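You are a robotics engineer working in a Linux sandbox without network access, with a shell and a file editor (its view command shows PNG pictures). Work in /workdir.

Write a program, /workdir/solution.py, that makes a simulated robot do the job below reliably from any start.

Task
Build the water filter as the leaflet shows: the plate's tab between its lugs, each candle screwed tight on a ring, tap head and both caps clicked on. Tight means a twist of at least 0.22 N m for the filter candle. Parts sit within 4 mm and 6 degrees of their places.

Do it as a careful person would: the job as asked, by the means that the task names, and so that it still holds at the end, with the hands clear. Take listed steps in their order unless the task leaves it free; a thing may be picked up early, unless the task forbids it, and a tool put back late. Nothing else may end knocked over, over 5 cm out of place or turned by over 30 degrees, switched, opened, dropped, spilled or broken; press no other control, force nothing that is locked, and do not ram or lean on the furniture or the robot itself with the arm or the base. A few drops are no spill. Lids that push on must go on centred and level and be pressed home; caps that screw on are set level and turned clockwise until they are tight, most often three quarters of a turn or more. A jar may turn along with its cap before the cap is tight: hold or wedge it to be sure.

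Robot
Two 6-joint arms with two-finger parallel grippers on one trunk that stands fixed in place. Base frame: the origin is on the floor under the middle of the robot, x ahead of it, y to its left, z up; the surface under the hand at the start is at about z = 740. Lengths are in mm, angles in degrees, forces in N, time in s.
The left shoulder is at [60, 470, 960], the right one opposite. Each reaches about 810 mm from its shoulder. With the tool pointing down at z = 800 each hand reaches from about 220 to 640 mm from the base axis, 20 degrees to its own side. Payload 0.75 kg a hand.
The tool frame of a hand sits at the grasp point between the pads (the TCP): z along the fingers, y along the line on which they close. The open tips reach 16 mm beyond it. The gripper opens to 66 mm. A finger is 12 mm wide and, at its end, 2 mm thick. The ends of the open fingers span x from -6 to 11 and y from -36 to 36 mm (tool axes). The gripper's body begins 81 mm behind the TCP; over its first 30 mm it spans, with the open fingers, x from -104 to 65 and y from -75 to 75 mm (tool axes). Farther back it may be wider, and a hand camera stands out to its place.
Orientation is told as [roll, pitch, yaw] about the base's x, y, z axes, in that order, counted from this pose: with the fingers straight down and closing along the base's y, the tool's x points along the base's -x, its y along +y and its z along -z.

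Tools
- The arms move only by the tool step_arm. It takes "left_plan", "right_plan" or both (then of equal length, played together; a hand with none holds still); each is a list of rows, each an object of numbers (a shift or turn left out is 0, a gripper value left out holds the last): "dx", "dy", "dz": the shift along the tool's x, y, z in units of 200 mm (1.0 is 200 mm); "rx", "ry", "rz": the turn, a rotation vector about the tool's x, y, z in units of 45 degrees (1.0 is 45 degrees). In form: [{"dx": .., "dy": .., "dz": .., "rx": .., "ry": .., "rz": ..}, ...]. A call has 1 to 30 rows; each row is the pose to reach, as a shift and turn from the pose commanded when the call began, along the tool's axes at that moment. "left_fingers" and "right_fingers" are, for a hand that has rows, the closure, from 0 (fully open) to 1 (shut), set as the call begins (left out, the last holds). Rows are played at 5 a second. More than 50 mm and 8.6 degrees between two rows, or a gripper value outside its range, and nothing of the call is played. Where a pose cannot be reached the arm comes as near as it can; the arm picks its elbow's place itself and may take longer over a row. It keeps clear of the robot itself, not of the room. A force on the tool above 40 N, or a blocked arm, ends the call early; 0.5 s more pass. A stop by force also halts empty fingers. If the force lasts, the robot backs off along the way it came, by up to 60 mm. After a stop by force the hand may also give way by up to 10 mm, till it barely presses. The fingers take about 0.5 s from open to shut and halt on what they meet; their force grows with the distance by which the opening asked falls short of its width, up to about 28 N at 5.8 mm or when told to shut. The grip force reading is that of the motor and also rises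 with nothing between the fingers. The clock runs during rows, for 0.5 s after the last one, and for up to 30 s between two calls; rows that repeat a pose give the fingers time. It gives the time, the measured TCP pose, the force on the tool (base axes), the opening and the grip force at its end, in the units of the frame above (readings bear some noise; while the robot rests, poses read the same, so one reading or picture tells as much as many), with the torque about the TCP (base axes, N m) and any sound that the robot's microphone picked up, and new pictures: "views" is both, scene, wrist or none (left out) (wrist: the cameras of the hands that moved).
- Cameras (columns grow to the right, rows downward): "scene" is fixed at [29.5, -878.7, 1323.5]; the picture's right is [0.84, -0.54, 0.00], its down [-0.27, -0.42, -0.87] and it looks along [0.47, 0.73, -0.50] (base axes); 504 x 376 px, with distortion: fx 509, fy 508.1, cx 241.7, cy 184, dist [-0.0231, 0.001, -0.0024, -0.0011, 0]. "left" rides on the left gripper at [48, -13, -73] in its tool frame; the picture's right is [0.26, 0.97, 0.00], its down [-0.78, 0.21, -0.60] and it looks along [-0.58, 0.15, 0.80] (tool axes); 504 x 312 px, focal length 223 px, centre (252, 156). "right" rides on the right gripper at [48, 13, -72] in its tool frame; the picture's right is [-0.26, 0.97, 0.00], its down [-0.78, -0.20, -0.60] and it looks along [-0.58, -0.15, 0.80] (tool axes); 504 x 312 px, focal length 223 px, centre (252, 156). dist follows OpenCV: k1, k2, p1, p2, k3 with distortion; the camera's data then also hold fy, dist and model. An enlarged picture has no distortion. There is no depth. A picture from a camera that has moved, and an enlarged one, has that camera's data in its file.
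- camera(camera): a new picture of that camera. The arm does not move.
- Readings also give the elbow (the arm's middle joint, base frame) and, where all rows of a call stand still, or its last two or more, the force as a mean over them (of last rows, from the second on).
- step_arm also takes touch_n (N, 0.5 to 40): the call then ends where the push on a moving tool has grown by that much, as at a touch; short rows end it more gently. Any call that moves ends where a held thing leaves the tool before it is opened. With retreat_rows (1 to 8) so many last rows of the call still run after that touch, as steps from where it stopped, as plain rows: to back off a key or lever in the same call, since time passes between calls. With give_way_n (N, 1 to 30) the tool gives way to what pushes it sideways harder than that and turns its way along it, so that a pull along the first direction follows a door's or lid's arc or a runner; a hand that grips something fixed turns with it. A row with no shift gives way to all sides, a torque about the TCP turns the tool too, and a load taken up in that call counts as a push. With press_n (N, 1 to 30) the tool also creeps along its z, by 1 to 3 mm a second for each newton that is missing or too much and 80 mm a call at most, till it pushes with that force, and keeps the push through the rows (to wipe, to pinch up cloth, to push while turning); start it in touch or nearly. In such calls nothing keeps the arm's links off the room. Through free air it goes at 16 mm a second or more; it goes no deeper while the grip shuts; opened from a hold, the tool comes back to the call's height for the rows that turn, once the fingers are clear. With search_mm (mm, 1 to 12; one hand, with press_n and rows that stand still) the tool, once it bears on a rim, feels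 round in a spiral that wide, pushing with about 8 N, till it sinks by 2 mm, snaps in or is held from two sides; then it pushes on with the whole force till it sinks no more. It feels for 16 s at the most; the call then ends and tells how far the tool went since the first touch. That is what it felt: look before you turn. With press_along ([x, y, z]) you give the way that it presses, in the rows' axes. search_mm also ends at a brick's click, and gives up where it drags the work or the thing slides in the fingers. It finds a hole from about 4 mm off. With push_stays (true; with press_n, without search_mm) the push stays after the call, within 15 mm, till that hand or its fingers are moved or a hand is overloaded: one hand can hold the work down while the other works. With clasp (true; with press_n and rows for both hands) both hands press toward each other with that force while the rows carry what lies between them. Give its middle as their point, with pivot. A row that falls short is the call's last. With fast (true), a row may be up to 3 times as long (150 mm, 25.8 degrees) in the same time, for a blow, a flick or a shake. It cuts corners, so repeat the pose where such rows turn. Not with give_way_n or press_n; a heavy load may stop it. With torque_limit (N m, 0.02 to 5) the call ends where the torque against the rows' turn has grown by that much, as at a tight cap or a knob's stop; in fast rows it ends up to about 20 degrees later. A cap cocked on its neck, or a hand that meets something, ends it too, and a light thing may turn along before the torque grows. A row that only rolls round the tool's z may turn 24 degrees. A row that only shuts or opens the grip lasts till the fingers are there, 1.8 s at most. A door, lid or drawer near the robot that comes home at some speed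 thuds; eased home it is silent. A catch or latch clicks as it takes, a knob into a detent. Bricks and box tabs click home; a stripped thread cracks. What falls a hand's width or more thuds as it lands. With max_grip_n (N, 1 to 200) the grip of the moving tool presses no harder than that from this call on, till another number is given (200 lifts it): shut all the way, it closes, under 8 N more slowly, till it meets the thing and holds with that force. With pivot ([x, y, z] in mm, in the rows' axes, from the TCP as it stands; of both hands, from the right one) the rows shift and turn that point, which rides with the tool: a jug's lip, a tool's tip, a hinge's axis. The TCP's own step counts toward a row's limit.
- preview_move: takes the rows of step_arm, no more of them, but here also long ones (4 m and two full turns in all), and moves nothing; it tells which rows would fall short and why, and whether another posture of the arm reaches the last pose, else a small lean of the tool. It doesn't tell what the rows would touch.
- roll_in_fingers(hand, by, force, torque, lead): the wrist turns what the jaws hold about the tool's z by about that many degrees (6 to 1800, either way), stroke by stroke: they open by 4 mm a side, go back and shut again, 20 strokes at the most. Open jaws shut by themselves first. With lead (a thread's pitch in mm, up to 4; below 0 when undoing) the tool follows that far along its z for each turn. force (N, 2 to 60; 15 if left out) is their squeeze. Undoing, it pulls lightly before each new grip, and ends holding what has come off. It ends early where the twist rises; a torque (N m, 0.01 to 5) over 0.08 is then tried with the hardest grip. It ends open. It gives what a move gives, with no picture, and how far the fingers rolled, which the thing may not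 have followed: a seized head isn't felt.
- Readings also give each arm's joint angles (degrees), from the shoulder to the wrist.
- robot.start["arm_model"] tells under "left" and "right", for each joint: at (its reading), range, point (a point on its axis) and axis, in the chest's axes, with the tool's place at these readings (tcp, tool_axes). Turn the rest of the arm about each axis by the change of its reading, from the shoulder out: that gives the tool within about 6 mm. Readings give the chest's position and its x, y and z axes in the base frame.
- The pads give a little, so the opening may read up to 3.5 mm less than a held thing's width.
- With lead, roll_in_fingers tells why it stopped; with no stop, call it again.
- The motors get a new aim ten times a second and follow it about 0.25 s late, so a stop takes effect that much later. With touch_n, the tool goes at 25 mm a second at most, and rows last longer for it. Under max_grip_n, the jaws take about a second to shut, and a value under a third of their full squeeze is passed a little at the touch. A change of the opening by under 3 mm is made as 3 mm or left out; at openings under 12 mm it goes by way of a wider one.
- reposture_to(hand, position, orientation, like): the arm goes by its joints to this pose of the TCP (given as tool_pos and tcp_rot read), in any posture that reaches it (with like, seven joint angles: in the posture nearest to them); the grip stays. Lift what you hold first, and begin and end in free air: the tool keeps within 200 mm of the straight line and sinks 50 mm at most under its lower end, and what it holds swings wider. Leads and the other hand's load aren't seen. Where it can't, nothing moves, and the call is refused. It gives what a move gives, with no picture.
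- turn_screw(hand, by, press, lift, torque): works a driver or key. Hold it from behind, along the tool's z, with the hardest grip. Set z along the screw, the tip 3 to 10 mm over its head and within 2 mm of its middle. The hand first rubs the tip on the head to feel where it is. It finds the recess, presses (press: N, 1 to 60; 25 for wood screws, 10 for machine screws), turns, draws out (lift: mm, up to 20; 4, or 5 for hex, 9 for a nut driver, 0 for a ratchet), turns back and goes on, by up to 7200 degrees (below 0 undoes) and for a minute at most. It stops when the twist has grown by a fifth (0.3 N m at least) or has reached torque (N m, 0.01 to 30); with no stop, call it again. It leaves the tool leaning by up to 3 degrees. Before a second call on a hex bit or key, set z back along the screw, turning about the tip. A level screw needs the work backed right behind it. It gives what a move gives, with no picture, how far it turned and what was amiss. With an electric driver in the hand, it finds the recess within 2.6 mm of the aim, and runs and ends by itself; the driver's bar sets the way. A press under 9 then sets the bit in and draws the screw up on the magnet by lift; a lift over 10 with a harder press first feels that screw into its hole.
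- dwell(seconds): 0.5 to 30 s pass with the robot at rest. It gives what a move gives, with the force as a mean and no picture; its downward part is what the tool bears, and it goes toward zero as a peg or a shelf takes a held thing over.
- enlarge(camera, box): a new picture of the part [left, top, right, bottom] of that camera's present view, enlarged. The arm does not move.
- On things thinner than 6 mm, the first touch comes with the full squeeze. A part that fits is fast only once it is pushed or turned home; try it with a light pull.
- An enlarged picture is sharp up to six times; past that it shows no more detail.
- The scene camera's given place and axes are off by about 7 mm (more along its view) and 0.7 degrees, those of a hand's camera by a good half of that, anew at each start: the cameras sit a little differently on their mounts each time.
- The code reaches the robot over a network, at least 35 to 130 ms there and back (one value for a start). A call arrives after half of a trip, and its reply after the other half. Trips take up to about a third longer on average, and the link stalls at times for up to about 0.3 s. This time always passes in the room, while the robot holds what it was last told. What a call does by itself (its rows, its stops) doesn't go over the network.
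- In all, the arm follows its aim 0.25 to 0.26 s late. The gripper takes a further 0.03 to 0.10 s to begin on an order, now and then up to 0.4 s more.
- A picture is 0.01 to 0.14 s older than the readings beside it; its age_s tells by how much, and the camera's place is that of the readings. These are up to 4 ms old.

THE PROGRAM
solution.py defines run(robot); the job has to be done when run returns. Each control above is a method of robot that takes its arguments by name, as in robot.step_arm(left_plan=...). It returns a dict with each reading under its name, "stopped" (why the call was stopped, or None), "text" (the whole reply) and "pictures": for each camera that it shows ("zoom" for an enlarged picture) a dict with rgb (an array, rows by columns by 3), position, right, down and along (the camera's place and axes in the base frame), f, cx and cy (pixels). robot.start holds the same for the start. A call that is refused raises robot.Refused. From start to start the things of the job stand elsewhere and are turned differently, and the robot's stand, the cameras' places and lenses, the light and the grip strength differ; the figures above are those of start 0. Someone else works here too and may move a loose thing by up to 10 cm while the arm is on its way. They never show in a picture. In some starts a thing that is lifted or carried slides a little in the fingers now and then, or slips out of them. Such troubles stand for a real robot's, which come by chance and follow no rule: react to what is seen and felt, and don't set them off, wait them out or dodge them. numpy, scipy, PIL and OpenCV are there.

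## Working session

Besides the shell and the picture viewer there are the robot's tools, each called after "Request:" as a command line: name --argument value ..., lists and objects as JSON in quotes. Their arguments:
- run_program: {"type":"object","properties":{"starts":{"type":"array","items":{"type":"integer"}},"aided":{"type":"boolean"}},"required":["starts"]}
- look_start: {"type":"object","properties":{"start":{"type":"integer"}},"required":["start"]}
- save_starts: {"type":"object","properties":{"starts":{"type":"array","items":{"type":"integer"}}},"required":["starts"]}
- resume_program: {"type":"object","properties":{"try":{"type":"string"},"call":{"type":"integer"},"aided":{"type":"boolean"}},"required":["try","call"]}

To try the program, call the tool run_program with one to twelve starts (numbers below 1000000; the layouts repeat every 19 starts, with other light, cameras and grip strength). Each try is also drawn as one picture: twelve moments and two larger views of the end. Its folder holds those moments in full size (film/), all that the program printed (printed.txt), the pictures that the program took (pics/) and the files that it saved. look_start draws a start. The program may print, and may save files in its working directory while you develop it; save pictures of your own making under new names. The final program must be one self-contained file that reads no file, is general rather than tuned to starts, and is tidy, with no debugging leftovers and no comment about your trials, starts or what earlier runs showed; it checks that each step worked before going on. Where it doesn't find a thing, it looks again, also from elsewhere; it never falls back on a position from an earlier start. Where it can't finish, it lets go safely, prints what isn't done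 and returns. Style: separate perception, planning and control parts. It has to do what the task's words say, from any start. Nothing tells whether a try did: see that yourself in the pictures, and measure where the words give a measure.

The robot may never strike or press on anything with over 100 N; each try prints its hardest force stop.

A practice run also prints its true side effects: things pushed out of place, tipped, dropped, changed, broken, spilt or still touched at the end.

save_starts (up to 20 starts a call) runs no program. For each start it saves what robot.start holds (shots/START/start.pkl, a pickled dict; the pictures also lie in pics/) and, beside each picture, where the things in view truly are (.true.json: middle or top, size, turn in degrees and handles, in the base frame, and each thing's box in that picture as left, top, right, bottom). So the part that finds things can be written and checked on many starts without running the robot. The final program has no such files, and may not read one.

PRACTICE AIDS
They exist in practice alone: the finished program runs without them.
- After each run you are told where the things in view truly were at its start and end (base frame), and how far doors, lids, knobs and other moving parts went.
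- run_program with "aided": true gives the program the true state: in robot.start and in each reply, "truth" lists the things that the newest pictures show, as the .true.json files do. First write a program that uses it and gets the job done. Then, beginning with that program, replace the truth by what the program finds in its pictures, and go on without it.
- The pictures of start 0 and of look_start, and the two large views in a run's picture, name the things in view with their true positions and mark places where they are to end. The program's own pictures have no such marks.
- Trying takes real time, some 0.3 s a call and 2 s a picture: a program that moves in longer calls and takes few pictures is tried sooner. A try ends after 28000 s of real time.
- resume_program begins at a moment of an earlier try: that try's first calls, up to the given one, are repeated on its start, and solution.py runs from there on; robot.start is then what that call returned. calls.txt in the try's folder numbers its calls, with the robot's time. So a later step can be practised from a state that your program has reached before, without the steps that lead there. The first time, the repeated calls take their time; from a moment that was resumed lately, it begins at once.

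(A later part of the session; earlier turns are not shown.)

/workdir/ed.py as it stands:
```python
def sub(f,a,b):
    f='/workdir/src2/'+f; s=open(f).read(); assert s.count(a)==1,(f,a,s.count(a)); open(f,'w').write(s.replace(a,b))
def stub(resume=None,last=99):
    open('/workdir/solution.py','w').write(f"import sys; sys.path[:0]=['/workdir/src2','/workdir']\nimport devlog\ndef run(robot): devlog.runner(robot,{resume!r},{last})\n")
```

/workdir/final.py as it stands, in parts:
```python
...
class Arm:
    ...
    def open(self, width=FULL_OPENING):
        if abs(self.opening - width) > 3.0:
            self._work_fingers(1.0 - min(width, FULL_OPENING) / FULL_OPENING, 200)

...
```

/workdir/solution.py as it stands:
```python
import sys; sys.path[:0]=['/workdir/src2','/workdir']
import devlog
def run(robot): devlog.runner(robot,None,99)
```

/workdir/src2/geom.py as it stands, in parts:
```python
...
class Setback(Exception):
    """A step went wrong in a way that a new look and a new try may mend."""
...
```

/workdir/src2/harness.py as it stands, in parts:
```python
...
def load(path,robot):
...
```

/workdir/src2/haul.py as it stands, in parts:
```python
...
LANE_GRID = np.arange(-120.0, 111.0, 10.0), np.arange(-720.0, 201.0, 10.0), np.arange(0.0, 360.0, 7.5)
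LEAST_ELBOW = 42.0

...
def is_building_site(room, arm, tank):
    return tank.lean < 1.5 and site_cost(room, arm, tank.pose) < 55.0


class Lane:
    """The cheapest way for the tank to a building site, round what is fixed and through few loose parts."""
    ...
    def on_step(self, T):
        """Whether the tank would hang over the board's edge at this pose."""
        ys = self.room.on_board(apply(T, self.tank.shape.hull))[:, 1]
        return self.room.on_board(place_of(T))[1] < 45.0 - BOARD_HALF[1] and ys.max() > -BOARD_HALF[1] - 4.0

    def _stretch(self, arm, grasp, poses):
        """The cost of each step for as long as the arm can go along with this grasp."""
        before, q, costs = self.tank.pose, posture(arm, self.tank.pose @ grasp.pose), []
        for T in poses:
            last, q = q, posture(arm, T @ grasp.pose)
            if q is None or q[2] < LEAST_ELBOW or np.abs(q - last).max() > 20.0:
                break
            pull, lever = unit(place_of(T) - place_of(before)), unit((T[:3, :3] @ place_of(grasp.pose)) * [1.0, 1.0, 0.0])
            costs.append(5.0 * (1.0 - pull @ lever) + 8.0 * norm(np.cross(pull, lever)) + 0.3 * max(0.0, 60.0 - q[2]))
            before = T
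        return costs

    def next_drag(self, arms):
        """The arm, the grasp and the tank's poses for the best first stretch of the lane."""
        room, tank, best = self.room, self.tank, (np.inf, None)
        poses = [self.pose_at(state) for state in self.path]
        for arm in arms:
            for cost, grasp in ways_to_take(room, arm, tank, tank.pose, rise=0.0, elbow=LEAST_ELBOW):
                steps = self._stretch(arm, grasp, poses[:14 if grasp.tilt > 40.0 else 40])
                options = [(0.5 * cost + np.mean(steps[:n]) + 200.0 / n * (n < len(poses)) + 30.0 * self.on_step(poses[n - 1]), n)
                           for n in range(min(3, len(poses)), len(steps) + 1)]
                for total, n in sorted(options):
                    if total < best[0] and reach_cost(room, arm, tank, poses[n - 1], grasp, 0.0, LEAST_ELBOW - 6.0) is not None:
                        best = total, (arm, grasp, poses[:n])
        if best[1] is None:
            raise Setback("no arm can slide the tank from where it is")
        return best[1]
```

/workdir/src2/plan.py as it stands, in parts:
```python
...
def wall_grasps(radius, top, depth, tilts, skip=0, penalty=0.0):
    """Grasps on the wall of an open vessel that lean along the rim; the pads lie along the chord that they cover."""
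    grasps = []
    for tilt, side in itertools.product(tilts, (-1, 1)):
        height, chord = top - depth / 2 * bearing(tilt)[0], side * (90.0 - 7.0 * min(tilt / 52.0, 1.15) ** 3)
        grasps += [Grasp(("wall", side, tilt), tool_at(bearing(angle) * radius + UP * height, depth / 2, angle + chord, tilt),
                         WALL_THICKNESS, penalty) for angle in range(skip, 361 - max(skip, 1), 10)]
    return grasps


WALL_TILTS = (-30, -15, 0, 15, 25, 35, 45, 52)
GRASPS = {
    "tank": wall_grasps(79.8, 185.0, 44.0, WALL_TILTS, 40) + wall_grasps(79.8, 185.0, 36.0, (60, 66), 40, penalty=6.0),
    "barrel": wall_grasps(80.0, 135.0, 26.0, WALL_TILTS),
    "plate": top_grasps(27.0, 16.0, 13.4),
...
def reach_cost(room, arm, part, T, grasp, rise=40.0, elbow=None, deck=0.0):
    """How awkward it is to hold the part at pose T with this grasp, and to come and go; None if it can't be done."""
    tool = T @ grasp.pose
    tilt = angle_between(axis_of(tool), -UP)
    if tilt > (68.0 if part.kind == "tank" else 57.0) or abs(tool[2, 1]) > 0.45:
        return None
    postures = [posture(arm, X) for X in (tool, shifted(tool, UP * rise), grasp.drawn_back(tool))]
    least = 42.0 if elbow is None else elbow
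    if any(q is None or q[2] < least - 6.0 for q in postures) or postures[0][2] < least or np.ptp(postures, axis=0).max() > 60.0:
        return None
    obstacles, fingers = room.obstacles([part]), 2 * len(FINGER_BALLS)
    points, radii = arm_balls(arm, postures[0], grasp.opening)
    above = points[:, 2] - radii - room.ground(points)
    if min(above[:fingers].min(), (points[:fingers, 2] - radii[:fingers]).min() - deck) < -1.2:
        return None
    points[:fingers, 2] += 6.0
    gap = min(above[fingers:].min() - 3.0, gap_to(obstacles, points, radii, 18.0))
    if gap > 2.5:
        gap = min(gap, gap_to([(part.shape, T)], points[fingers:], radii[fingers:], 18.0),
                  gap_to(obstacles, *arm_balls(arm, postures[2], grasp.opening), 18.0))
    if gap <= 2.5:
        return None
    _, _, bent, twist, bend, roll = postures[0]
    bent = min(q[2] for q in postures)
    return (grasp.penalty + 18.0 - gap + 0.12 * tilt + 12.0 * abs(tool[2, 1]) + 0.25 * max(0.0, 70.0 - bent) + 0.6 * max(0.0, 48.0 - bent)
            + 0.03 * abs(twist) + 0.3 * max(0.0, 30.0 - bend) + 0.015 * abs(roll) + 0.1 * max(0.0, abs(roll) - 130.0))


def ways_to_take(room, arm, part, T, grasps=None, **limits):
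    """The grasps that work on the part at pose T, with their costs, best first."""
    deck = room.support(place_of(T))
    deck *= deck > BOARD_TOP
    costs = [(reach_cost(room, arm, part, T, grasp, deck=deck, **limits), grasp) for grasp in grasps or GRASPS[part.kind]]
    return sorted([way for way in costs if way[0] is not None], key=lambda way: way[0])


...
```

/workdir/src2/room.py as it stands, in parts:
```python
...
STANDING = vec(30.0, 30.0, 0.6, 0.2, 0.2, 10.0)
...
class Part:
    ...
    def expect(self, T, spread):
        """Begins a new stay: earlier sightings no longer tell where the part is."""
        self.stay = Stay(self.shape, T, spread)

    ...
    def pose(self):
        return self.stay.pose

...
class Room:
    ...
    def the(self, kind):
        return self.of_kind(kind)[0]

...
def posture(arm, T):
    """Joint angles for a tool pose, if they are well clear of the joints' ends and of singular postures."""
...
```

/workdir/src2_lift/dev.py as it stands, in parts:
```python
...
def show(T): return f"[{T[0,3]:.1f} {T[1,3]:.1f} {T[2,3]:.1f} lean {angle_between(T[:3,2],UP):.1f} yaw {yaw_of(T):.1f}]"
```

```bash
cd /workdir && cat > /tmp/e6.py <<'E'
from ed import *
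sub('plan.py','7.0 * min(tilt / 52.0, 1.15) ** 3','7.0 * min(tilt / 52.0, 1.0) ** 3')
sub('plan.py','''WALL_TILTS = (-30, -15, 0, 15, 25, 35, 45, 52)
GRASPS = {
    "tank": wall_grasps(79.8, 185.0, 44.0, WALL_TILTS, 40) + wall_grasps(79.8, 185.0, 36.0, (60, 66), 40, penalty=6.0),
    "barrel": wall_grasps(80.0, 135.0, 26.0, WALL_TILTS),''','''WALL_TILTS = (-30, -15, 0, 15, 25, 35, 45)
GRASPS = {
    "tank": (wall_grasps(79.8, 185.0, 44.0, WALL_TILTS, 40) + wall_grasps(79.8, 185.0, 28.0, [52], 40, penalty=6.0)
             + wall_grasps(79.8, 185.0, 23.0, [58], 40, penalty=12.0)),
    "barrel": wall_grasps(80.0, 135.0, 26.0, [*WALL_TILTS, 52]),''')
sub('plan.py','(68.0 if part.kind == "tank" else 57.0)','(60.0 if part.kind == "tank" else 57.0)')
sub('haul.py','''    def _stretch(self, arm, grasp, poses):''','''    def _stretch(self, arm, grasp, poses, elbow):''')
sub('haul.py','q[2] < LEAST_ELBOW or np','q[2] < elbow or np')
sub('haul.py','''        for arm in arms:
            for cost, grasp in ways_to_take(room, arm, tank, tank.pose, rise=0.0, elbow=LEAST_ELBOW):
                steps = self._stretch(arm, grasp, poses[:14 if grasp.tilt > 40.0 else 40])
                options = [(0.5 * cost + np.mean(steps[:n]) + 200.0 / n * (n < len(poses)) + 30.0 * self.on_step(poses[n - 1]), n)
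                           for n in range(min(3, len(poses)), len(steps) + 1)]
                for total, n in sorted(options):
                    if total < best[0] and reach_cost(room, arm, tank, poses[n - 1], grasp, 0.0, LEAST_ELBOW - 6.0) is not None:
                        best = total, (arm, grasp, poses[:n])
        if best[1] is None:
            raise Setback("no arm can slide the tank from where it is")
        return best[1]''','''        for elbow in LEAST_ELBOWS:
            for arm in arms:
                for cost, grasp in ways_to_take(room, arm, tank, tank.pose, rise=0.0, elbow=elbow):
                    steps = self._stretch(arm, grasp, poses[:14 if grasp.tilt > 40.0 else 40], elbow)
                    options = [(np.mean(steps[:n]) + 200.0 / n * (n < len(poses)) + 30.0 * self.on_step(poses[n - 1]), n)
                               for n in range(min(3, len(poses)), len(steps) + 1)]
                    for total, n in sorted((total + 0.5 * cost, n) for total, n in options):
                        if total < best[0] and reach_cost(room, arm, tank, poses[n - 1], grasp, 0.0, elbow - 6.0) is not None:
                            best = total, (arm, grasp, poses[:n])
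            if best[1] is not None:
                return best[1]
        raise Setback("no arm can slide the tank from where it is")''')
sub('haul.py','LEAST_ELBOW = 42.0','LEAST_ELBOWS = 42.0, 34.0  # a straighter arm reads its own friction as a large force')
E
PYTHONPATH=/workdir python3 /tmp/e6.py && cat > /tmp/t2.py <<'E'
import sys; sys.path[:0]=['/workdir/src2','/workdir']
from job import *
from dev import *
import harness
job=harness.load('/workdir/runs/049_start40/fail_371.pkl',None)
room=job.room; tank=room.the('tank'); print(show(tank.pose), show(room.board))
for it in range(8):
    if is_building_site(room,job.right,tank): break
    lane=Lane(room,job.right,job.arms)
    a,g,ps=lane.next_drag(job.arms); print(a.side,g.family,len(ps),show(ps[-1]),posture(a,tank.pose@g.pose),posture(a,ps[-1]@g.pose))
    tank.expect(ps[-1],STANDING)
E
timeout 500 python3 /tmp/t2.py; grep -n "find_look" src2/*.py
```

```text
[615.4 19.1 752.2 lean 0.0 yaw 127.0] [553.4 97.6 752.0 lean 0.0 yaw 1.8]
right ('wall', 1, 58) 14 [633.6 -120.1 752.0 lean 0.0 yaw 109.4] [ 43.6  50.   52.7 -54.8  37.2  68.7] [ 36.5  36.3  78.4 -71.7  40.2  94.1]
right ('wall', -1, -30) 40 [463.3 -505.4 752.0 lean 0.0 yaw 69.2] [  32.8   43.8   56.   -26.4   61.1 -124. ] [ -1.   -3.7 130.2 -40.1  40.8 -99.6]
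src2/exp1.py:30:                s.travel(arm,find_look(room,arm,apply(tank.pose,[30,0,120]),dist,wish))
src2/exp2.py:20:                s.travel(arm,find_look(room,arm,vec(450,0,800),480,(0,20,0)))
src2/exp2.py:23:                s.travel(arm,find_look(room,arm,tank.centre+unit((arm.linkage.shoulder-tank.centre)*[1,1,0])*50,380,(0,10,0)))
src2/exp2.py:29:                s.travel(arm,find_look(room,arm,apply(tank.pose,[30,0,120]),dist,wish))
src2/exp2.py:33:                s.travel(arm,find_look(room,arm,vec(x,sgn*y,760),350,wish)); snap(arm)
src2/move.py:40:        self.travel(arm, find_look(self.room, arm, point, distance, wish))
src2/move.py:46:        self.travel(arm, find_look(self.room, arm, part.centre, distance, wish, share_seen))
src2/move.py:76:        postures = [find_look(self.room, arm, apply(tank.pose, [30.0, 0.0, 120.0]), 330.0, wish) for wish in CALIBRATION_LOOKS]
src2/room.py:291:def find_look(room, arm, target, distance, wish, share_seen=lambda tool: 1.0):
```

```bash
cd /workdir && python3 -c "
from ed import *
stub(('049','fail_371'),99)"; cat solution.py; tail -3 runs/049_start40/calls.txt
```

```text
import sys; sys.path[:0]=['/workdir/src2','/workdir']
import devlog
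def run(robot): devlog.runner(robot,('049', 'fail_371'),99)
370 800.1 s enlarge
371 801.0 s camera
372 826.7 s step_arm
```

Request:
resume_program --try "049_start40" --call 371 --aided true

```text
start 40: the program ran to its end; ended at 2250 s after 911 calls; force stops 0; side effects: none; picture: runs/050_start40/film.png
truly, at the start (base frame, mm): filter tank middle [585.0, 96.0, 848.0], turned -89.0 degrees; candle plate middle [620.0, 302.0, 780.0], turned -89.0 degrees; sealing ring middle [502.0, -21.0, 762.0], turned -89.0 degrees; sealing ring middle [503.0, -91.0, 762.0], turned -89.0 degrees; sealing ring middle [505.0, -161.0, 762.0], turned -89.0 degrees; filter barrel middle [678.0, -117.0, 819.0], turned 40.0 degrees; filter lid middle [475.0, 521.0, 765.0], turned 71.0 degrees; strainer cup middle [658.0, 491.0, 773.0], turned -22.0 degrees; filter candle middle [699.0, -288.0, 776.0], turned -162.0 degrees; filter candle middle [588.0, -274.0, 803.0], turned -89.0 degrees; filter candle middle [493.0, -276.0, 803.0], turned -89.0 degrees; dust cap middle [434.0, 277.0, 760.0], turned -89.0 degrees; tap head middle [442.0, 188.0, 766.0], turned -89.0 degrees; vent cap middle [459.0, -68.0, 761.0], turned 30.0 degrees; black work board middle [554.0, 95.0, 754.0], turned -89.0 degrees
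truly, at the end (base frame, mm): filter tank middle [449.0, -478.0, 836.0], turned 160.0 degrees; candle plate middle [441.0, -504.0, 944.0], turned 160.0 degrees; filter barrel middle [437.0, -512.0, 1000.0], turned -4.0 degrees; filter lid middle [438.0, -512.0, 1074.0], turned -131.0 degrees; strainer cup middle [439.0, -512.0, 1082.0], turned -134.0 degrees; filter candle middle [408.0, -478.0, 989.0], turned -22.0 degrees; filter candle middle [422.0, -556.0, 989.0], turned 48.0 degrees; dust cap middle [439.0, -512.0, 1101.0], turned -170.0 degrees; tap head middle [479.0, -394.0, 868.0], turned 103.0 degrees; vent cap middle [437.0, -513.0, 971.0], turned 12.0 degrees
While placing the tank: resumed1.
END 17
```

```bash
cd /workdir && python3 -c "
from ed import *
stub(None,99)"; grep -n "heave\|next_drag" runs/050_start40/log.txt | cut -c1-170 | head -20
```

```text
3: < next_drag ('right', ('wall', 1, 58), 14, '[633.6 -120.1 752.0 lean 0.0 yaw 109.4]') 0s
7:    heave miss [ 5.7 -8.7  0.  -0.2 -0.1 -1. ] F [18.2 20.4 -8.8] el 61 open 3.9 true slip (array([ 6.2, -2.8,  0.3, -4. ]), 0)
9:    heave miss [ 2.5 -4.8  1.   0.1 -0.  -0.7] F [17.2 15.2 -7.5] el 70 open 3.4 true slip (array([ 9.3, -1.3, -2.1, -6.2]), 2)
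11:    heave miss [ 2.8 -7.3  0.9  0.   0.1 -0.9] F [17.6 14.6 -7.2] el 77 open 3.4 true slip (array([10.4, -2.7, -1.9, -5.8]), 2)
13:    heave miss [ 0.6 -5.3  0.6  0.   0.1 -0.7] F [15.8 14.6 -6.7] el 79 open 3.4 true slip (array([ 9.7, -3.6, -2.6, -6.1]), 2)
20: < next_drag ('right', ('wall', -1, -30), 40, '[463.3 -507.7 752.0 lean 0.0 yaw 69.2]') 1s
26:    heave miss [ 1.3 -6.4 -0.4 -0.3 -0.  -0.5] F [21.9 15.3 -1. ] el 62 open 3.9 true slip (array([-0.2, -3.6, -0.1,  0.7]), 2)
29:    heave miss [-1.3 -6.5 -0.5  0.   0.  -0.5] F [21.5 13.4 -1.8] el 70 open 3.4 true slip (array([ 2.2, -2.1, -2.6, -1.5]), 5)
32:    heave miss [-0.3 -6.6  0.2 -0.2 -0.1 -0.6] F [20.9 10.3 -1.7] el 74 open 3.4 true slip (array([ 1.3, -3.2, -1.9, -0.4]), 3)
34:    heave miss [-0.2 -6.8 -2.2 -0.1  0.2 -0.8] F [21.2  8.2 -1.7] el 79 open 3.4 true slip (array([ 3.5, -1.1, -3.7, -2.2]), 6)
36:    heave miss [ -0.3 -12.   -5.9  -0.6   0.6  -0.8] F [22.6  4.2 -5. ] el 80 open 3.4 true slip (array([ 3.5, -0. , -2.3, -2.4]), 5)
38:    heave miss [-2.2 -5.1 -8.   0.1  0.9 -0.8] F [20.9  2.6 -5.6] el 93 open 2.5 true slip (array([ 9.4, -1.9, -5. , -4.9]), 7)
40:    heave miss [-7.4 -2.9 -9.  -0.1  1.8 -0.5] F [15.   0.5 -8. ] el 110 open 2.5 true slip (array([11.7, -4.6, -3.1, -5.3]), 5)
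42:    heave miss [-7.2 -2.3 -8.7 -0.1  1.6 -0.3] F [14.9  1.7 -1.6] el 121 open 2.5 true slip (array([11.6, -7.9, -4.1, -5.1]), 6)
44:    heave miss [-6.9 -3.6 -7.4  0.   1.5 -0.5] F [14.7  1.5 -3.9] el 129 open 2.5 true slip (array([10.6, -9.4, -4.6, -5.4]), 5)
46:    heave miss [-7.8 -0.5 -6.8  0.1  1.5 -0.4] F [15.6  0.4 -4.2] el 136 open 2.8 true slip (array([ 5.4, -9.7, -7.1, -3. ]), 3)
```

Request:
run_program --starts '[48,53,54,51,45,44,52,59]' --aided true

```text
start 48: the program ran to its end; ended at 2141 s after 1247 calls; force stops 0; side effects: none; picture: runs/051_start48/film.png
truly, at the start (base frame, mm): filter tank middle [594.0, 90.0, 848.0], turned -90.0 degrees; candle plate middle [633.0, 295.0, 780.0], turned -90.0 degrees; sealing ring middle [508.0, -25.0, 762.0], turned -90.0 degrees; sealing ring middle [508.0, -95.0, 762.0], turned -90.0 degrees; sealing ring middle [509.0, -165.0, 762.0], turned -90.0 degrees; filter barrel middle [656.0, -135.0, 819.0], turned 158.0 degrees; filter lid middle [465.0, 507.0, 766.0], turned 163.0 degrees; strainer cup middle [685.0, 507.0, 773.0], turned 39.0 degrees; filter candle middle [684.0, -280.0, 803.0], turned -90.0 degrees; filter candle middle [596.0, -296.0, 776.0], turned 76.0 degrees; filter candle middle [494.0, -280.0, 803.0], turned -90.0 degrees; dust cap middle [447.0, 274.0, 760.0], turned -90.0 degrees; tap head middle [452.0, 184.0, 766.0], turned -90.0 degrees; vent cap middle [438.0, -61.0, 761.0], turned -90.0 degrees; black work board middle [563.0, 90.0, 754.0], turned -90.0 degrees
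truly, at the end (base frame, mm): filter tank middle [449.0, -478.0, 836.0], turned 147.0 degrees; candle plate middle [432.0, -502.0, 944.0], turned 146.0 degrees; filter barrel middle [428.0, -510.0, 1000.0], turned -156.0 degrees; filter lid middle [428.0, -512.0, 1074.0], turned 42.0 degrees; strainer cup middle [429.0, -511.0, 1082.0], turned -65.0 degrees; filter candle middle [473.0, -513.0, 989.0], turned 153.0 degrees; filter candle middle [407.0, -468.0, 989.0], turned 49.0 degrees; filter candle middle [401.0, -548.0, 989.0], turned -178.0 degrees; dust cap middle [429.0, -511.0, 1101.0], turned -150.0 degrees; tap head middle [497.0, -403.0, 868.0], turned 152.0 degrees; vent cap middle [427.0, -510.0, 971.0], turned -138.0 degrees
While fitting the tap head: the tap head is not where it was.
While fitting the ring: the ring has turned between the fingers.
END 17

start 53: the program ran to its end; ended at 1982 s after 1133 calls; force stops 0; side effects: none; picture: runs/051_start53/film.png
truly, at the start (base frame, mm): filter tank middle [522.0, 98.0, 848.0], turned -87.0 degrees; candle plate middle [552.0, 305.0, 780.0], turned -87.0 degrees; sealing ring middle [441.0, -21.0, 762.0], turned -87.0 degrees; sealing ring middle [444.0, -91.0, 762.0], turned -87.0 degrees; sealing ring middle [447.0, -161.0, 762.0], turned -87.0 degrees; filter barrel middle [632.0, -133.0, 819.0], turned -91.0 degrees; filter lid middle [396.0, 423.0, 766.0], turned -87.0 degrees; strainer cup middle [600.0, 490.0, 773.0], turned 101.0 degrees; filter candle middle [627.0, -268.0, 803.0], turned -87.0 degrees; filter candle middle [532.0, -272.0, 803.0], turned -87.0 degrees; filter candle middle [437.0, -276.0, 803.0], turned -87.0 degrees; dust cap middle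 [384.0, 282.0, 760.0], turned 26.0 degrees; tap head middle [376.0, 187.0, 766.0], turned -87.0 degrees; vent cap middle [373.0, -59.0, 761.0], turned -87.0 degrees; black work board middle [491.0, 97.0, 754.0], turned -87.0 degrees
truly, at the end (base frame, mm): filter tank middle [416.0, -513.0, 836.0], turned -166.0 degrees; candle plate middle [422.0, -542.0, 944.0], turned -167.0 degrees; filter barrel middle [424.0, -551.0, 1000.0], turned 55.0 degrees; filter lid middle [425.0, -551.0, 1074.0], turned 157.0 degrees; strainer cup middle [424.0, -551.0, 1082.0], turned -27.0 degrees; filter candle middle [457.0, -519.0, 989.0], turned -38.0 degrees; filter candle middle [380.0, -537.0, 989.0], turned -128.0 degrees; filter candle middle [434.0, -595.0, 989.0], turned -143.0 degrees; dust cap middle [424.0, -551.0, 1101.0], turned -62.0 degrees; tap head middle [394.0, -427.0, 868.0], turned 122.0 degrees
While fitting the lid: the lid is not where it was.
END 17

start 54: the program ran to its end; ended at 2254 s after 1272 calls; force stops 0; side effects: none; picture: runs/051_start54/film.png
truly, at the start (base frame, mm): filter tank middle [537.0, 83.0, 848.0], turned -92.0 degrees; candle plate middle [584.0, 286.0, 780.0], turned -92.0 degrees; sealing ring middle [447.0, -29.0, 762.0], turned -92.0 degrees; sealing ring middle [445.0, -99.0, 762.0], turned -92.0 degrees; sealing ring middle [442.0, -169.0, 762.0], turned -92.0 degrees; filter barrel middle [578.0, -134.0, 819.0], turned -92.0 degrees; filter lid middle [437.0, 416.0, 766.0], turned -92.0 degrees; strainer cup middle [632.0, 492.0, 773.0], turned -171.0 degrees; filter candle middle [613.0, -290.0, 803.0], turned -92.0 degrees; filter candle middle [504.0, -265.0, 776.0],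 turned 40.0 degrees; filter candle middle [423.0, -284.0, 803.0], turned -92.0 degrees; dust cap middle [382.0, 271.0, 760.0], turned -101.0 degrees; tap head middle [399.0, 183.0, 766.0], turned -92.0 degrees; vent cap middle [388.0, -45.0, 761.0], turned 133.0 degrees; black work board middle [506.0, 84.0, 754.0], turned -92.0 degrees
truly, at the end (base frame, mm): filter tank middle [423.0, -492.0, 836.0], turned -166.0 degrees; candle plate middle [429.0, -522.0, 944.0], turned -168.0 degrees; filter barrel middle [432.0, -531.0, 1000.0], turned 116.0 degrees; filter lid middle [433.0, -530.0, 1074.0], turned 158.0 degrees; strainer cup middle [434.0, -530.0, 1082.0], turned 53.0 degrees; filter candle middle [465.0, -500.0, 989.0], turned -53.0 degrees; filter candle middle [387.0, -516.0, 989.0], turned -176.0 degrees; filter candle middle [440.0, -575.0, 989.0], turned -149.0 degrees; dust cap middle [434.0, -530.0, 1101.0], turned 165.0 degrees; tap head middle [401.0, -405.0, 868.0], turned 88.0 degrees; vent cap middle [431.0, -530.0, 971.0], turned 87.0 degrees
While placing the tank: the right arm stopped: stopped in row 5 (right hand): the held thing left the tool; the commanded pose is now the measured one.
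While placing the tank: the right arm stopped: stopped in row 6 (right hand): the held thing left the tool; the commanded pose is now the measured one.
While placing the tank: the barrel is not where it was.
While fitting the lid: the left arm stopped: stopped in row 7 (left hand): the held thing left the tool; the commanded pose is now the measured one.
END 17

start 51: the program ran to its end; ended at 1860 s after 1076 calls; force stops 0; side effects: none; picture: runs/051_start51/film.png
truly, at the start (base frame, mm): filter tank middle [468.0, -69.0, 848.0], turned -91.0 degrees; candle plate middle [511.0, 136.0, 780.0], turned -91.0 degrees; sealing ring middle [379.0, -182.0, 762.0], turned -91.0 degrees; sealing ring middle [378.0, -252.0, 762.0], turned -91.0 degrees; sealing ring middle [377.0, -322.0, 762.0], turned -91.0 degrees; filter barrel middle [531.0, -261.0, 819.0], turned -87.0 degrees; filter lid middle [363.0, 263.0, 766.0], turned -91.0 degrees; strainer cup middle [499.0, 323.0, 773.0], turned -55.0 degrees; filter candle middle [550.0, -440.0, 803.0], turned -91.0 degrees; filter candle middle [455.0, -438.0, 803.0], turned -91.0 degrees; filter candle middle [360.0, -437.0, 803.0], turned -91.0 degrees; dust cap middle [325.0, 119.0, 760.0], turned -91.0 degrees; tap head middle [328.0, 29.0, 766.0], turned -91.0 degrees; vent cap middle [289.0, -221.0, 761.0], turned 57.0 degrees; black work board middle [436.0, -68.0, 754.0], turned -91.0 degrees; water filter leaflet middle [767.0, 123.0, 873.0], turned -86.0 degrees
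truly, at the end (base frame, mm): filter tank middle [363.0, -644.0, 836.0], turned -171.0 degrees; candle plate middle [366.0, -672.0, 944.0], turned -172.0 degrees; filter barrel middle [366.0, -681.0, 1000.0], turned -80.0 degrees; filter lid middle [365.0, -680.0, 1074.0], turned 81.0 degrees; strainer cup middle [364.0, -680.0, 1082.0], turned 162.0 degrees; filter candle middle [373.0, -727.0, 989.0], turned -137.0 degrees; filter candle middle [324.0, -664.0, 989.0], turned -62.0 degrees; filter candle middle [403.0, -653.0, 989.0], turned -77.0 degrees; dust cap middle [364.0, -680.0, 1101.0], turned 170.0 degrees; tap head middle [349.0, -555.0, 868.0], turned 113.0 degrees; vent cap middle [367.0, -681.0, 971.0], turned -24.0 degrees
END 17

start 45: the program ran to its end; ended at 1606 s after 744 calls; force stops 0; side effects: none; picture: runs/051_start45/film.png
truly, at the start (base frame, mm): filter tank middle [587.0, 35.0, 848.0], turned -88.0 degrees; candle plate middle [618.0, 241.0, 780.0], turned -88.0 degrees; sealing ring middle [505.0, -84.0, 762.0], turned -88.0 degrees; sealing ring middle [508.0, -154.0, 762.0], turned -88.0 degrees; sealing ring middle [511.0, -224.0, 762.0], turned -88.0 degrees; filter barrel middle [644.0, -178.0, 819.0], turned -88.0 degrees; filter lid middle [462.0, 360.0, 766.0], turned -88.0 degrees; strainer cup middle [681.0, 495.0, 765.0], turned -177.0 degrees; filter candle middle [692.0, -305.0, 776.0], turned 57.0 degrees; filter candle middle [595.0, -335.0, 803.0], turned -88.0 degrees; filter candle middle [500.0, -339.0, 803.0], turned -88.0 degrees; dust cap middle [458.0, 204.0, 760.0], turned 118.0 degrees; tap head middle [442.0, 124.0, 766.0], turned -88.0 degrees; vent cap middle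 [457.0, -122.0, 761.0], turned 86.0 degrees; black work board middle [555.0, 33.0, 754.0], turned -88.0 degrees
truly, at the end (base frame, mm): filter tank middle [505.0, 18.0, 848.0], turned -91.0 degrees; candle plate middle [618.0, 241.0, 780.0], turned -88.0 degrees; sealing ring middle [505.0, -84.0, 762.0], turned -88.0 degrees; filter barrel middle [644.0, -178.0, 819.0], turned -88.0 degrees; filter lid middle [462.0, 360.0, 766.0], turned -88.0 degrees; strainer cup middle [681.0, 495.0, 765.0], turned -177.0 degrees; filter candle middle [708.0, -316.0, 776.0], turned -33.0 degrees; filter candle middle [595.0, -335.0, 803.0], turned -88.0 degrees; filter candle middle [500.0, -339.0, 803.0], turned -88.0 degrees; dust cap middle [458.0, 204.0, 760.0], turned 118.0 degrees; tap head middle [442.0, 124.0, 766.0], turned -88.0 degrees; vent cap middle [457.0, -122.0, 761.0], turned 86.0 degrees
While finding the parts: the strainer is not to be found.
While finding the parts: the strainer is not to be found.
While finding the parts: the strainer is not to be found.
While finding the parts: the strainer is not to be found.
While finding the parts: the strainer is not to be found.
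While finding the parts: the strainer is not to be found.
While finding the parts: the strainer is not to be found.
While finding the parts: the strainer is not to be found.
END 2

start 44: the program ran to its end; ended at 1892 s after 1108 calls; force stops 0; side effects: none; picture: runs/051_start44/film.png
truly, at the start (base frame, mm): filter tank middle [511.0, 59.0, 848.0], turned 87.0 degrees; candle plate middle [531.0, 260.0, 780.0], turned -93.0 degrees; sealing ring middle [390.0, -54.0, 762.0], turned -93.0 degrees; sealing ring middle [387.0, -124.0, 762.0], turned -93.0 degrees; sealing ring middle [384.0, -194.0, 762.0], turned -93.0 degrees; filter barrel middle [520.0, -160.0, 819.0], turned -93.0 degrees; filter lid middle [386.0, 392.0, 766.0], turned -93.0 degrees; strainer cup middle [528.0, 423.0, 773.0], turned -175.0 degrees; filter candle middle [553.0, -317.0, 803.0], turned -93.0 degrees; filter candle middle [465.0, -303.0, 776.0], turned -45.0 degrees; filter candle middle [363.0, -308.0, 803.0], turned -93.0 degrees; dust cap middle [344.0, 249.0, 760.0], turned -93.0 degrees; tap head middle [345.0, 158.0, 766.0], turned -93.0 degrees; vent cap middle [348.0, -73.0, 761.0], turned -92.0 degrees; black work board middle [450.0, 58.0, 754.0], turned -93.0 degrees
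truly, at the end (base frame, mm): filter tank middle [445.0, -513.0, 836.0], turned 30.0 degrees; candle plate middle [431.0, -486.0, 944.0], turned 29.0 degrees; filter barrel middle [428.0, -478.0, 1000.0], turned -150.0 degrees; filter lid middle [428.0, -478.0, 1074.0], turned 158.0 degrees; strainer cup middle [428.0, -477.0, 1082.0], turned 61.0 degrees; filter candle middle [473.0, -479.0, 989.0], turned -114.0 degrees; filter candle middle [403.0, -518.0, 989.0], turned 94.0 degrees; filter candle middle [405.0, -438.0, 989.0], turned -161.0 degrees; dust cap middle [428.0, -477.0, 1101.0], turned -174.0 degrees
END 17

start 52: the program ran to its end; ended at 1889 s after 1110 calls; force stops 0; side effects: none; picture: runs/051_start52/film.png
truly, at the start (base frame, mm): filter tank middle [464.0, -23.0, 848.0], turned -89.0 degrees; candle plate middle [501.0, 182.0, 780.0], turned -89.0 degrees; sealing ring middle [378.0, -139.0, 762.0], turned -89.0 degrees; sealing ring middle [379.0, -209.0, 762.0], turned -89.0 degrees; sealing ring middle [380.0, -279.0, 762.0], turned -89.0 degrees; filter barrel middle [507.0, -258.0, 819.0], turned 0.0 degrees; filter lid middle [369.0, 413.0, 764.0], turned -70.0 degrees; strainer cup middle [585.0, 420.0, 767.0], turned -110.0 degrees; filter candle middle [461.0, -393.0, 803.0], turned -89.0 degrees; filter candle middle [366.0, -394.0, 803.0], turned -89.0 degrees; dust cap middle [316.0, 178.0, 760.0], turned 0.0 degrees; tap head middle [321.0, 71.0, 766.0], turned -89.0 degrees; vent cap middle [324.0, -186.0, 761.0], turned 75.0 degrees; black work board middle [432.0, -23.0, 754.0], turned -89.0 degrees
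truly, at the end (base frame, mm): filter tank middle [401.0, -601.0, 836.0], turned -168.0 degrees; candle plate middle [406.0, -628.0, 944.0], turned -169.0 degrees; filter barrel middle [408.0, -637.0, 1000.0], turned 5.0 degrees; filter lid middle [407.0, -635.0, 1074.0], turned 53.0 degrees; strainer cup middle [408.0, -635.0, 1082.0], turned 61.0 degrees; filter candle middle [442.0, -607.0, 989.0], turned -86.0 degrees; filter candle middle [364.0, -622.0, 989.0], turned -149.0 degrees; filter candle middle [416.0, -683.0, 989.0], turned -148.0 degrees; dust cap middle [408.0, -635.0, 1101.0], turned -117.0 degrees; tap head middle [382.0, -513.0, 868.0], turned 148.0 degrees
END 17

start 59: the program ran to its end; ended at 2176 s after 1290 calls; force stops 0; side effects: none; picture: runs/051_start59/film.png
truly, at the start (base frame, mm): filter tank middle [585.0, 96.0, 848.0], turned -89.0 degrees; candle plate middle [620.0, 302.0, 780.0], turned -89.0 degrees; sealing ring middle [502.0, -21.0, 762.0], turned -89.0 degrees; sealing ring middle [503.0, -91.0, 762.0], turned -89.0 degrees; sealing ring middle [505.0, -161.0, 762.0], turned -89.0 degrees; filter barrel middle [678.0, -117.0, 819.0], turned 40.0 degrees; filter lid middle [475.0, 521.0, 765.0], turned 71.0 degrees; strainer cup middle [659.0, 490.0, 773.0], turned -22.0 degrees; filter candle middle [699.0, -288.0, 776.0], turned -162.0 degrees; filter candle middle [587.0, -274.0, 803.0], turned -89.0 degrees; filter candle middle [493.0, -277.0, 803.0], turned -89.0 degrees; dust cap middle [435.0, 277.0, 760.0], turned -89.0 degrees; tap head middle [442.0, 187.0, 766.0], turned -89.0 degrees; vent cap middle [459.0, -68.0, 761.0], turned 30.0 degrees; black work board middle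 [554.0, 95.0, 754.0], turned -89.0 degrees
truly, at the end (base frame, mm): filter tank middle [449.0, -486.0, 836.0], turned 161.0 degrees; candle plate middle [440.0, -512.0, 944.0], turned 160.0 degrees; filter barrel middle [436.0, -522.0, 1000.0], turned -13.0 degrees; filter lid middle [437.0, -522.0, 1074.0], turned -129.0 degrees; strainer cup middle [437.0, -523.0, 1082.0], turned -132.0 degrees; filter candle middle [407.0, -485.0, 989.0], turned 48.0 degrees; filter candle middle [421.0, -564.0, 989.0], turned -164.0 degrees; filter candle middle [482.0, -512.0, 989.0], turned -131.0 degrees; dust cap middle [437.0, -523.0, 1101.0], turned -158.0 degrees; tap head middle [478.0, -401.0, 868.0], turned 89.0 degrees
While placing the tank: the candle is not where it was.
While fitting the dust cap: the dust cap is not where it was.
END 17
```

```bash
cd /workdir && grep -n "strainer" runs/051_start45/log.txt | cut -c1-200 | head -20; ls runs/051_start45 | head -80 | tr '\n' ' '; python3 - <<'E'
import json,glob
for s in (7,0,14):
  for f in glob.glob(f'/workdir/shots/{s}/**/*scene*.true.json',recursive=True)[:1]:
    for t in json.load(open(f)):
        if 'strainer' in t['name'] or 'board' in t['name']: print(s,t)
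E
```

```text
66:  m45 strainer 0.12/1.00 d [10.8  4.8 -2.7  0.3  1.  -1.6] 0.2s
67:  m46 strainer 0.17/1.00 d [10.5  1.8 -2.4 -0.7 -2.9  0.2] 0.2s
68:  m47 strainer 0.15/1.00 d [13.   6.8 -3.9  1.   1.1 -3. ] 0.2s
69:  m48 strainer 0.11/1.00 d [10.4  3.1  0.5 -0.8 -2.4  3. ] 0.2s
70:  m49 strainer 0.13/1.00 d [ 5.7  3.7 -3.1  0.2 -1.4 -0. ] 0.1s
71:  m50 strainer 0.08/1.00 d [ 7.6 -0.7  0.5  1.   1.7 -0.5] 0.2s
72:  m51 strainer 0.09/1.00 d [ 14.9 -12.5  -1.2  -0.2   0.1  -2.5] 0.2s
73:  m52 strainer 0.13/1.00 d [ 1.  -6.9 -2.2  2.4  3.8 -0.1] 0.2s
74:  m53 strainer 0.10/1.00 d [ 6.4  3.2  1.7 -1.3 -2.3  1.3] 0.2s
75: < identify ('strainer', False, 2, '[694.4 468.9 762.9 lean 80.0 yaw 152.3]', '[0.0 0.0 752.0 lean 0.0 yaw 0.0]') 2s
76:  m54 strainer 0.13/0.44 d [-0.5 15.  -1.4 -0.5  0.  -2.1] 0.2s
77:  m55 strainer 0.19/0.45 d [-1.5 -2.8 -3.2 -1.4  0.7 -0.1] 0.2s
78:  m56 strainer 0.05/0.30 d [-4.5 23.8 -0.6 -1.1  0.7 -0.5] 0.2s
79:  m57 strainer 0.12/0.44 d [ -7.5 -19.6  -8.3  -2.3   1.4   2. ] 0.2s
80:  m58 strainer 0.10/0.25 d [ 1.5 -3.8 -3.1 -1.7  1.  -0. ] 0.1s
81:  m59 strainer 0.10/0.57 d [ -6.1 -14.6  -3.4  -1.7   0.7   1.6] 0.2s
82:  m60 strainer 0.13/0.49 d [ -8.3 -21.5  -5.9  -2.7   1.6   1.3] 0.2s
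83:  m61 strainer 0.19/0.27 d [ 3.8 -2.8 -4.8 -3.5 -1.6  0.2] 0.1s
84:  m62 strainer 0.12/0.39 d [ -7.3 -20.1  -5.9   0.3   0.5  -6.1] 0.2s
85: < identify ('strainer', False, 2, '[739.7 -266.0 774.9 lean 80.0 yaw -118.9]', '[0.0 0.0 752.0 lean 0.0 yaw 0.0]') 2s
calls.txt ck00_0.pkl ck01_22.pkl ck02_38.pkl fail_225.pkl fail_299.pkl fail_373.pkl fail_447.pkl fail_521.pkl fail_595.pkl fail_669.pkl fail_743.pkl film film.png log.txt m001tank.jpg m002tank.jpg m003tank.jpg m004tank.jpg m005tank.jpg m006tank.jpg m007tank.jpg m008tank.jpg m009tank.jpg m010tank.jpg m011tank.jpg m012tank.jpg m013tank.jpg m014tank.jpg m015whol.jpg m016whol.jpg m017whol.jpg m018whol.jpg m019plat.jpg m020plat.jpg m021plat.jpg m022plat.jpg m023lid.jpg m024lid.jpg m025barr.jpg m026barr.jpg m027barr.jpg m028cand.jpg m029cand.jpg m030cand.jpg m031cand.jpg m032cand.jpg m033cand.jpg m034cand.jpg m035ring.jpg m036ring.jpg m037ring.jpg m038ring.jpg m039ring.jpg m040ring.jpg m041dust.jpg m042dust.jpg m043tap.jpg m044tap.jpg m045stra.jpg m046stra.jpg m047stra.jpg m048stra.jpg m049stra.jpg m050stra.jpg m051stra.jpg m052stra.jpg m053stra.jpg m054stra.jpg m055stra.jpg m056stra.jpg m057stra.jpg m058stra.jpg m059stra.jpg m060stra.jpg m061stra.jpg m062stra.jpg m063stra.jpg m064stra.jpg m065stra.jpg Traceback (most recent call last):
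  File "<stdin>", line 5, in <module>
TypeError: string indices must be integers, not 'str'
```

```bash
cd /workdir && cat src2/find.py
```

```text
from parts import *

# =============================================================================
# Perception: telling a part by its edges and colours, and searching pictures for it
# =============================================================================

PLAIN = 0.13  # the mean of an edge map where there is nothing in particular
TILTED = (8.0, 22.0)  # about how far a wide and a narrow part lean when they hang over the board's edge
TILE = 90.0  # over this width a shape keeps its outline well enough


def likeness(colours, name):
    """How well each colour goes with a name, from 0 to 1, under any of the usual lights."""
    red, green, blue = colours.T
    light, cool, warm = colours.mean(1), (blue - red) / (blue + red + 20.0), (red - green) / (red + green + 20.0)
    if name == "blue":
        return ramp(cool, 0.08, 0.18)
    if name == "red":
        return ramp(warm, 0.12, 0.2)
    if name in ("white", "beige"):
        return ramp(light, *((70.0, 115.0) if name == "white" else (110.0, 160.0))) * ramp(np.abs(cool), 0.28, 0.17)
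    if name == "grey":
        return ramp(light, 55.0, 90.0) * ramp(np.abs(cool), 0.17, 0.1)
    return ramp(np.abs(cool), 0.4, 0.22)


def colour_match(shape, T, view):
    """How well the view has the shape's colours where its faces would show."""
    outline = view.project(apply(T, shape.hull))
    low, high = np.maximum(outline.min(0), 0.0), np.minimum(outline.max(0), [view.width, view.height])
    pixels = np.stack(np.meshgrid(*np.linspace(low, high, 26).T), -1).reshape(-1, 2)
    eye, rays = apply(inverse(T), view.eye), view.rays(pixels) @ T[:3, :3]
    depths, faces = shape.cast(eye, rays)
    shown = (faces >= 0) & view.shows(pixels)
    shown[shown] = view.sees(apply(T, eye + rays[shown] * depths[shown, None]))
    colours, names = view.colours(pixels), np.where(shown, shape.face_colours[faces], "")
    named = [(name, names == name) for name in set(names) - {""}]
    matches = [(likeness(colours[where], name).mean(), min(where.sum(), 30)) for name, where in named]
    return 1.0 if shape.clear or not matches else float(np.average([m[0] for m in matches], weights=[m[1] for m in matches]))


def best_fit(shape, guesses, view, slack, spread, pivot=None, reach=0.0):
    """The best fit within some slack (mm) of any of the guesses; its score counts edges and colours.

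    reach (mm) is how far single edges may still be off when the shape as a whole has been slid into place.
    """
    keep = 3 if len(guesses) < 4 else 1
    pixels = float(np.clip(reach * view.f / view.depth(apply(guesses[0], shape.centre)), 6.0, 20.0))
    fits = [fit_shape(shape, T, view, spread, pixels, guess, pivot)
            for guess in guesses for T in slide_search(shape, guess, view, slack, keep) + [guess] * (keep > 1 or slack < 5.0)]
    for fit in fits:
        fit.score *= min(1.0, 0.2 + colour_match(shape, fit.pose, view))
    return max(fits, key=lambda fit: fit.gain)


def tab_score(T, view):
    """How well the view shows the plate's tab at this pose, which is all that tells one third of a turn from the next."""
    view = copy.copy(view)
    view.blockers = view.blockers + [(SHAPES["plate"], T)]
    edges = Edges(TAB, T, view, count=300)
    return edge_equations(edges, T, place_of(T), 2.0)[2] / max(edges.total, 1) * colour_match(TAB, T, view)


def find_board(views, near):
    """The pose of the dark rectangle that stands out best in a map of the table round a point."""
    step, band = 2.0, 5
    xs, ys = np.arange(-450.0, 450.0, step), np.arange(-720.0, 720.0, step)
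    points = np.stack([*np.meshgrid(near[0] + xs, near[1] + ys, indexing="ij"), np.full((len(xs), len(ys)), BOARD_TOP)], -1)
    dark, weight = np.zeros(points.shape[:2]), np.full(points.shape[:2], 1e-6)
    for view in views:
        pixels = view.project(points)
        colours = view.colours(pixels)
        steep = view.shows(pixels) * (view.depth(points) > 30.0) * np.maximum(unit(view.eye - points)[..., 2], 0.0) ** 4
        dark += steep * ramp(colours.max(-1) + 1.5 * np.ptp(colours, axis=-1), 230.0, 150.0)
        weight += steep
    dark = np.where(weight > 1e-4, dark / weight, 0.4).astype(np.float32)
    best = -np.inf, None
    for yaw in np.arange(-20.0, 20.0, 0.25):
        middle = len(ys) / 2, len(xs) / 2
        square = cv2.warpAffine(dark, cv2.getRotationMatrix2D(middle, -yaw, 1.0), dark.shape[::-1])
        inner, whole, outer = (cv2.boxFilter(square, -1, (int(BOARD_HALF[1]) + 1 + grow, int(BOARD_HALF[0]) + 1 + grow),
                                             normalize=False, borderType=cv2.BORDER_CONSTANT) for grow in (-2 * band, 0, 2 * band))
        _, score, _, (column, row) = cv2.minMaxLoc(2.0 * whole - inner - outer + 0.05 * whole)
        T = pose([*near[:2], BOARD_TOP], rot_z(yaw)) @ pose([xs[row], ys[column], 0.0])
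        best = max(best, (score, T), key=lambda found: found[0])
    return best[1]


@functools.lru_cache(maxsize=4000)
def outline_from(shape, direction):
    return shape.edges(shape.centre + unit(direction) * max(350.0, 3.0 * shape.size), shape.size / 6.0)


class Evidence:
    """A view with its edge maps at several scales."""

    def __init__(self, view):
        self.view, self.maps = view, {}

    def worth(self, points):
        """How well the view shows some points."""
        depths = self.view.depth(points)
        return float((self.view.shows(self.view.project(points)) * (depths > 60.0) / np.maximum(depths, 300.0)).mean())

    def votes(self, shape, T, offsets, step):
        """For the shape at pose T, shifted by each offset: how much more response its edges have than a plain top."""
        view = self.view
        points, tangents = outline_from(shape, tuple(np.round(7.0 * unit(apply(inverse(T), view.eye) - shape.centre))))
        points, tangents = apply(T, points), tangents @ T[:3, :3].T
        along_edge = view.project(points + 0.05 * tangents) - view.project(points)
        scale = 2.0 ** np.clip(np.round(np.log2(1.4 * norm(place_of(T) - view.eye) / (step * view.f))), -4, 0)
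        if scale not in self.maps:
            self.maps[scale] = direction_maps(view, scale)
        maps = self.maps[scale]
        bins = np.round(np.arctan2(along_edge[:, 0], -along_edge[:, 1]) / np.pi * len(maps)).astype(int) % len(maps)
        pixels = view.project(points + offsets[:, None])
        shown = view.shows(pixels)
        u, v = (np.where(shown[..., None], pixels, 0.0) * scale).astype(int).transpose(2, 0, 1)
        return ((maps[bins, v, u] - PLAIN) * shown).sum(1)


def turns_of(T, step):
    return [T @ pose(R=rot_z(angle)) for angle in np.arange(0.0, 360.0, step)]


def leaning(shape, lean, step):
    return [rest_pose(shape, np.zeros(3), lean, yaw) for yaw in np.arange(0.0, 360.0, step if lean < 180.0 else 360.0)]


class Sweep:
    """Views of the table, in which parts are looked for one after the other."""

    def __init__(self, views, ground):
        self.evidence, self.ground = [Evidence(view) for view in views], ground

    def explain(self, shape, T):
        """Takes a known thing out of the search."""
        for e in [] if shape.clear else self.evidence:
            e.view.hide(apply(T, shape.hull), 2.0)

    def explain_edges(self, things):
        """Takes only the edges of some things out of the search, as a part may lie on them or close by."""
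        for e in self.evidence:
            e.view.blockers = things
            for shape, T in things:
                e.view.hide_edges(shape, T, 1.5)

    def _best_views(self, points, count):
        worths = [e.worth(points) for e in self.evidence]
        return [self.evidence[k] for k in np.argsort(worths)[::-1][:count] if worths[k] > 0.0]

    def candidates(self, shape, rests, middle, half, count=1, step=None, views=5, level=None):
        """The best poses, each after its score, for a shape in one of its rests within a rectangle on the table."""
        step = step or float(np.clip(shape.size / 10.0, 2.5, 8.0))
        spots = np.stack(np.meshgrid(*[np.arange(m - h, m + h, step) for m, h in zip(middle, half)], [0.0]), -1)[:, :, 0]
        spots[..., 2] = self.ground(spots) if level is None else level
        scores, side = np.zeros((len(rests),) + spots.shape[:2]), int(TILE / step)
        for row in range(0, spots.shape[0], side):
            for column in range(0, spots.shape[1], side):
                tile = spots[row:row + side, column:column + side]
                centre = tile.mean((0, 1))
                offsets = tile.reshape(-1, 3) - centre
                for e in self._best_views(centre + (shape.hull[::7] + offsets[::29, None]).reshape(-1, 3), views):
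                    votes = [e.votes(shape, shifted(rest, centre), offsets, step) for rest in rests]
                    scores[:, row:row + side, column:column + side] += np.reshape(votes, (-1,) + tile.shape[:2])
        best, found = scores.max(0), []
        for _ in range(count):
            row, column = np.unravel_index(best.argmax(), best.shape)
            found.append((float(best[row, column]), shifted(rests[scores[:, row, column].argmax()], spots[row, column])))
            best[np.linalg.norm(spots - spots[row, column], axis=2) < 0.6 * shape.size + 6.0] = -np.inf
        return found

    def tumbles(self, kind, shape, middle, half, count):
        """The likeliest poses of a part that has fallen and may lean on anything."""
        step = max(550.0 / shape.size, 8.0)
        leans = np.arange(step, 50.0 if kind in DECKS else 91.0, step)
        rests = [T for lean in leans for T in leaning(shape, lean, step / bearing(lean)[1])]
        for score, T in self.candidates(shape, rests, middle, half, count, max(shape.size / 10.0, 4.0), 4):
            if kind in KEYED:
                spot = apply(T, shape.centre) * [1.0, 1.0, 0.0]
                T = self.candidates(shape, turns_of(shifted(T, -spot), 8.0), spot, (10.0, 10.0), level=0.0)[0][1]
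            if score > 0.0:
                yield [T]

    def proposals(self, kind, shape, middle, half, count, thorough):
        """For each of the likeliest places of a part, the poses that it may have there."""
        upright = [pose()] + ([pose(UP * HOLDERS[kind][1])] if kind in HOLDERS and HOLDERS[kind][1] else [])
        leans = OTHER_RESTS.get(kind, ())
        rests = turns_of(pose(), 90.0) if kind in KEYED else list(upright)
        if leans and (thorough or kind == "candle"):
            rests += leaning(shape, leans[0], 20.0 if shape.size > 40.0 else 40.0)
        for _, T in self.candidates(shape, rests, middle, half, count):
            spot, near = apply(T, shape.centre), (0.3 * min(shape.size, 60.0) + 8.0,) * 2
            groups = [(turns_of(pose(), 8.0) if kind in KEYED else upright, None)]
            groups += [(leaning(shape, lean, 400.0 / shape.size), None) for lean in leans if thorough or lean < 180.0]
            levels = self.ground(spot + circle(shape.size))
            if kind not in KEYED and np.ptp(levels) > 1.0:
                groups.append((leaning(shape, TILTED[0] if shape.size > 60.0 else TILTED[1], 30.0), levels.min()))
            found = [self.candidates(shape, rests, spot, near, level=level)[0] for rests, level in groups]
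            best = max(score for score, _ in found)
            if best > 0.0:
                yield [T for score, T in sorted(found, key=lambda f: -f[0]) if score > 0.7 * best]
```

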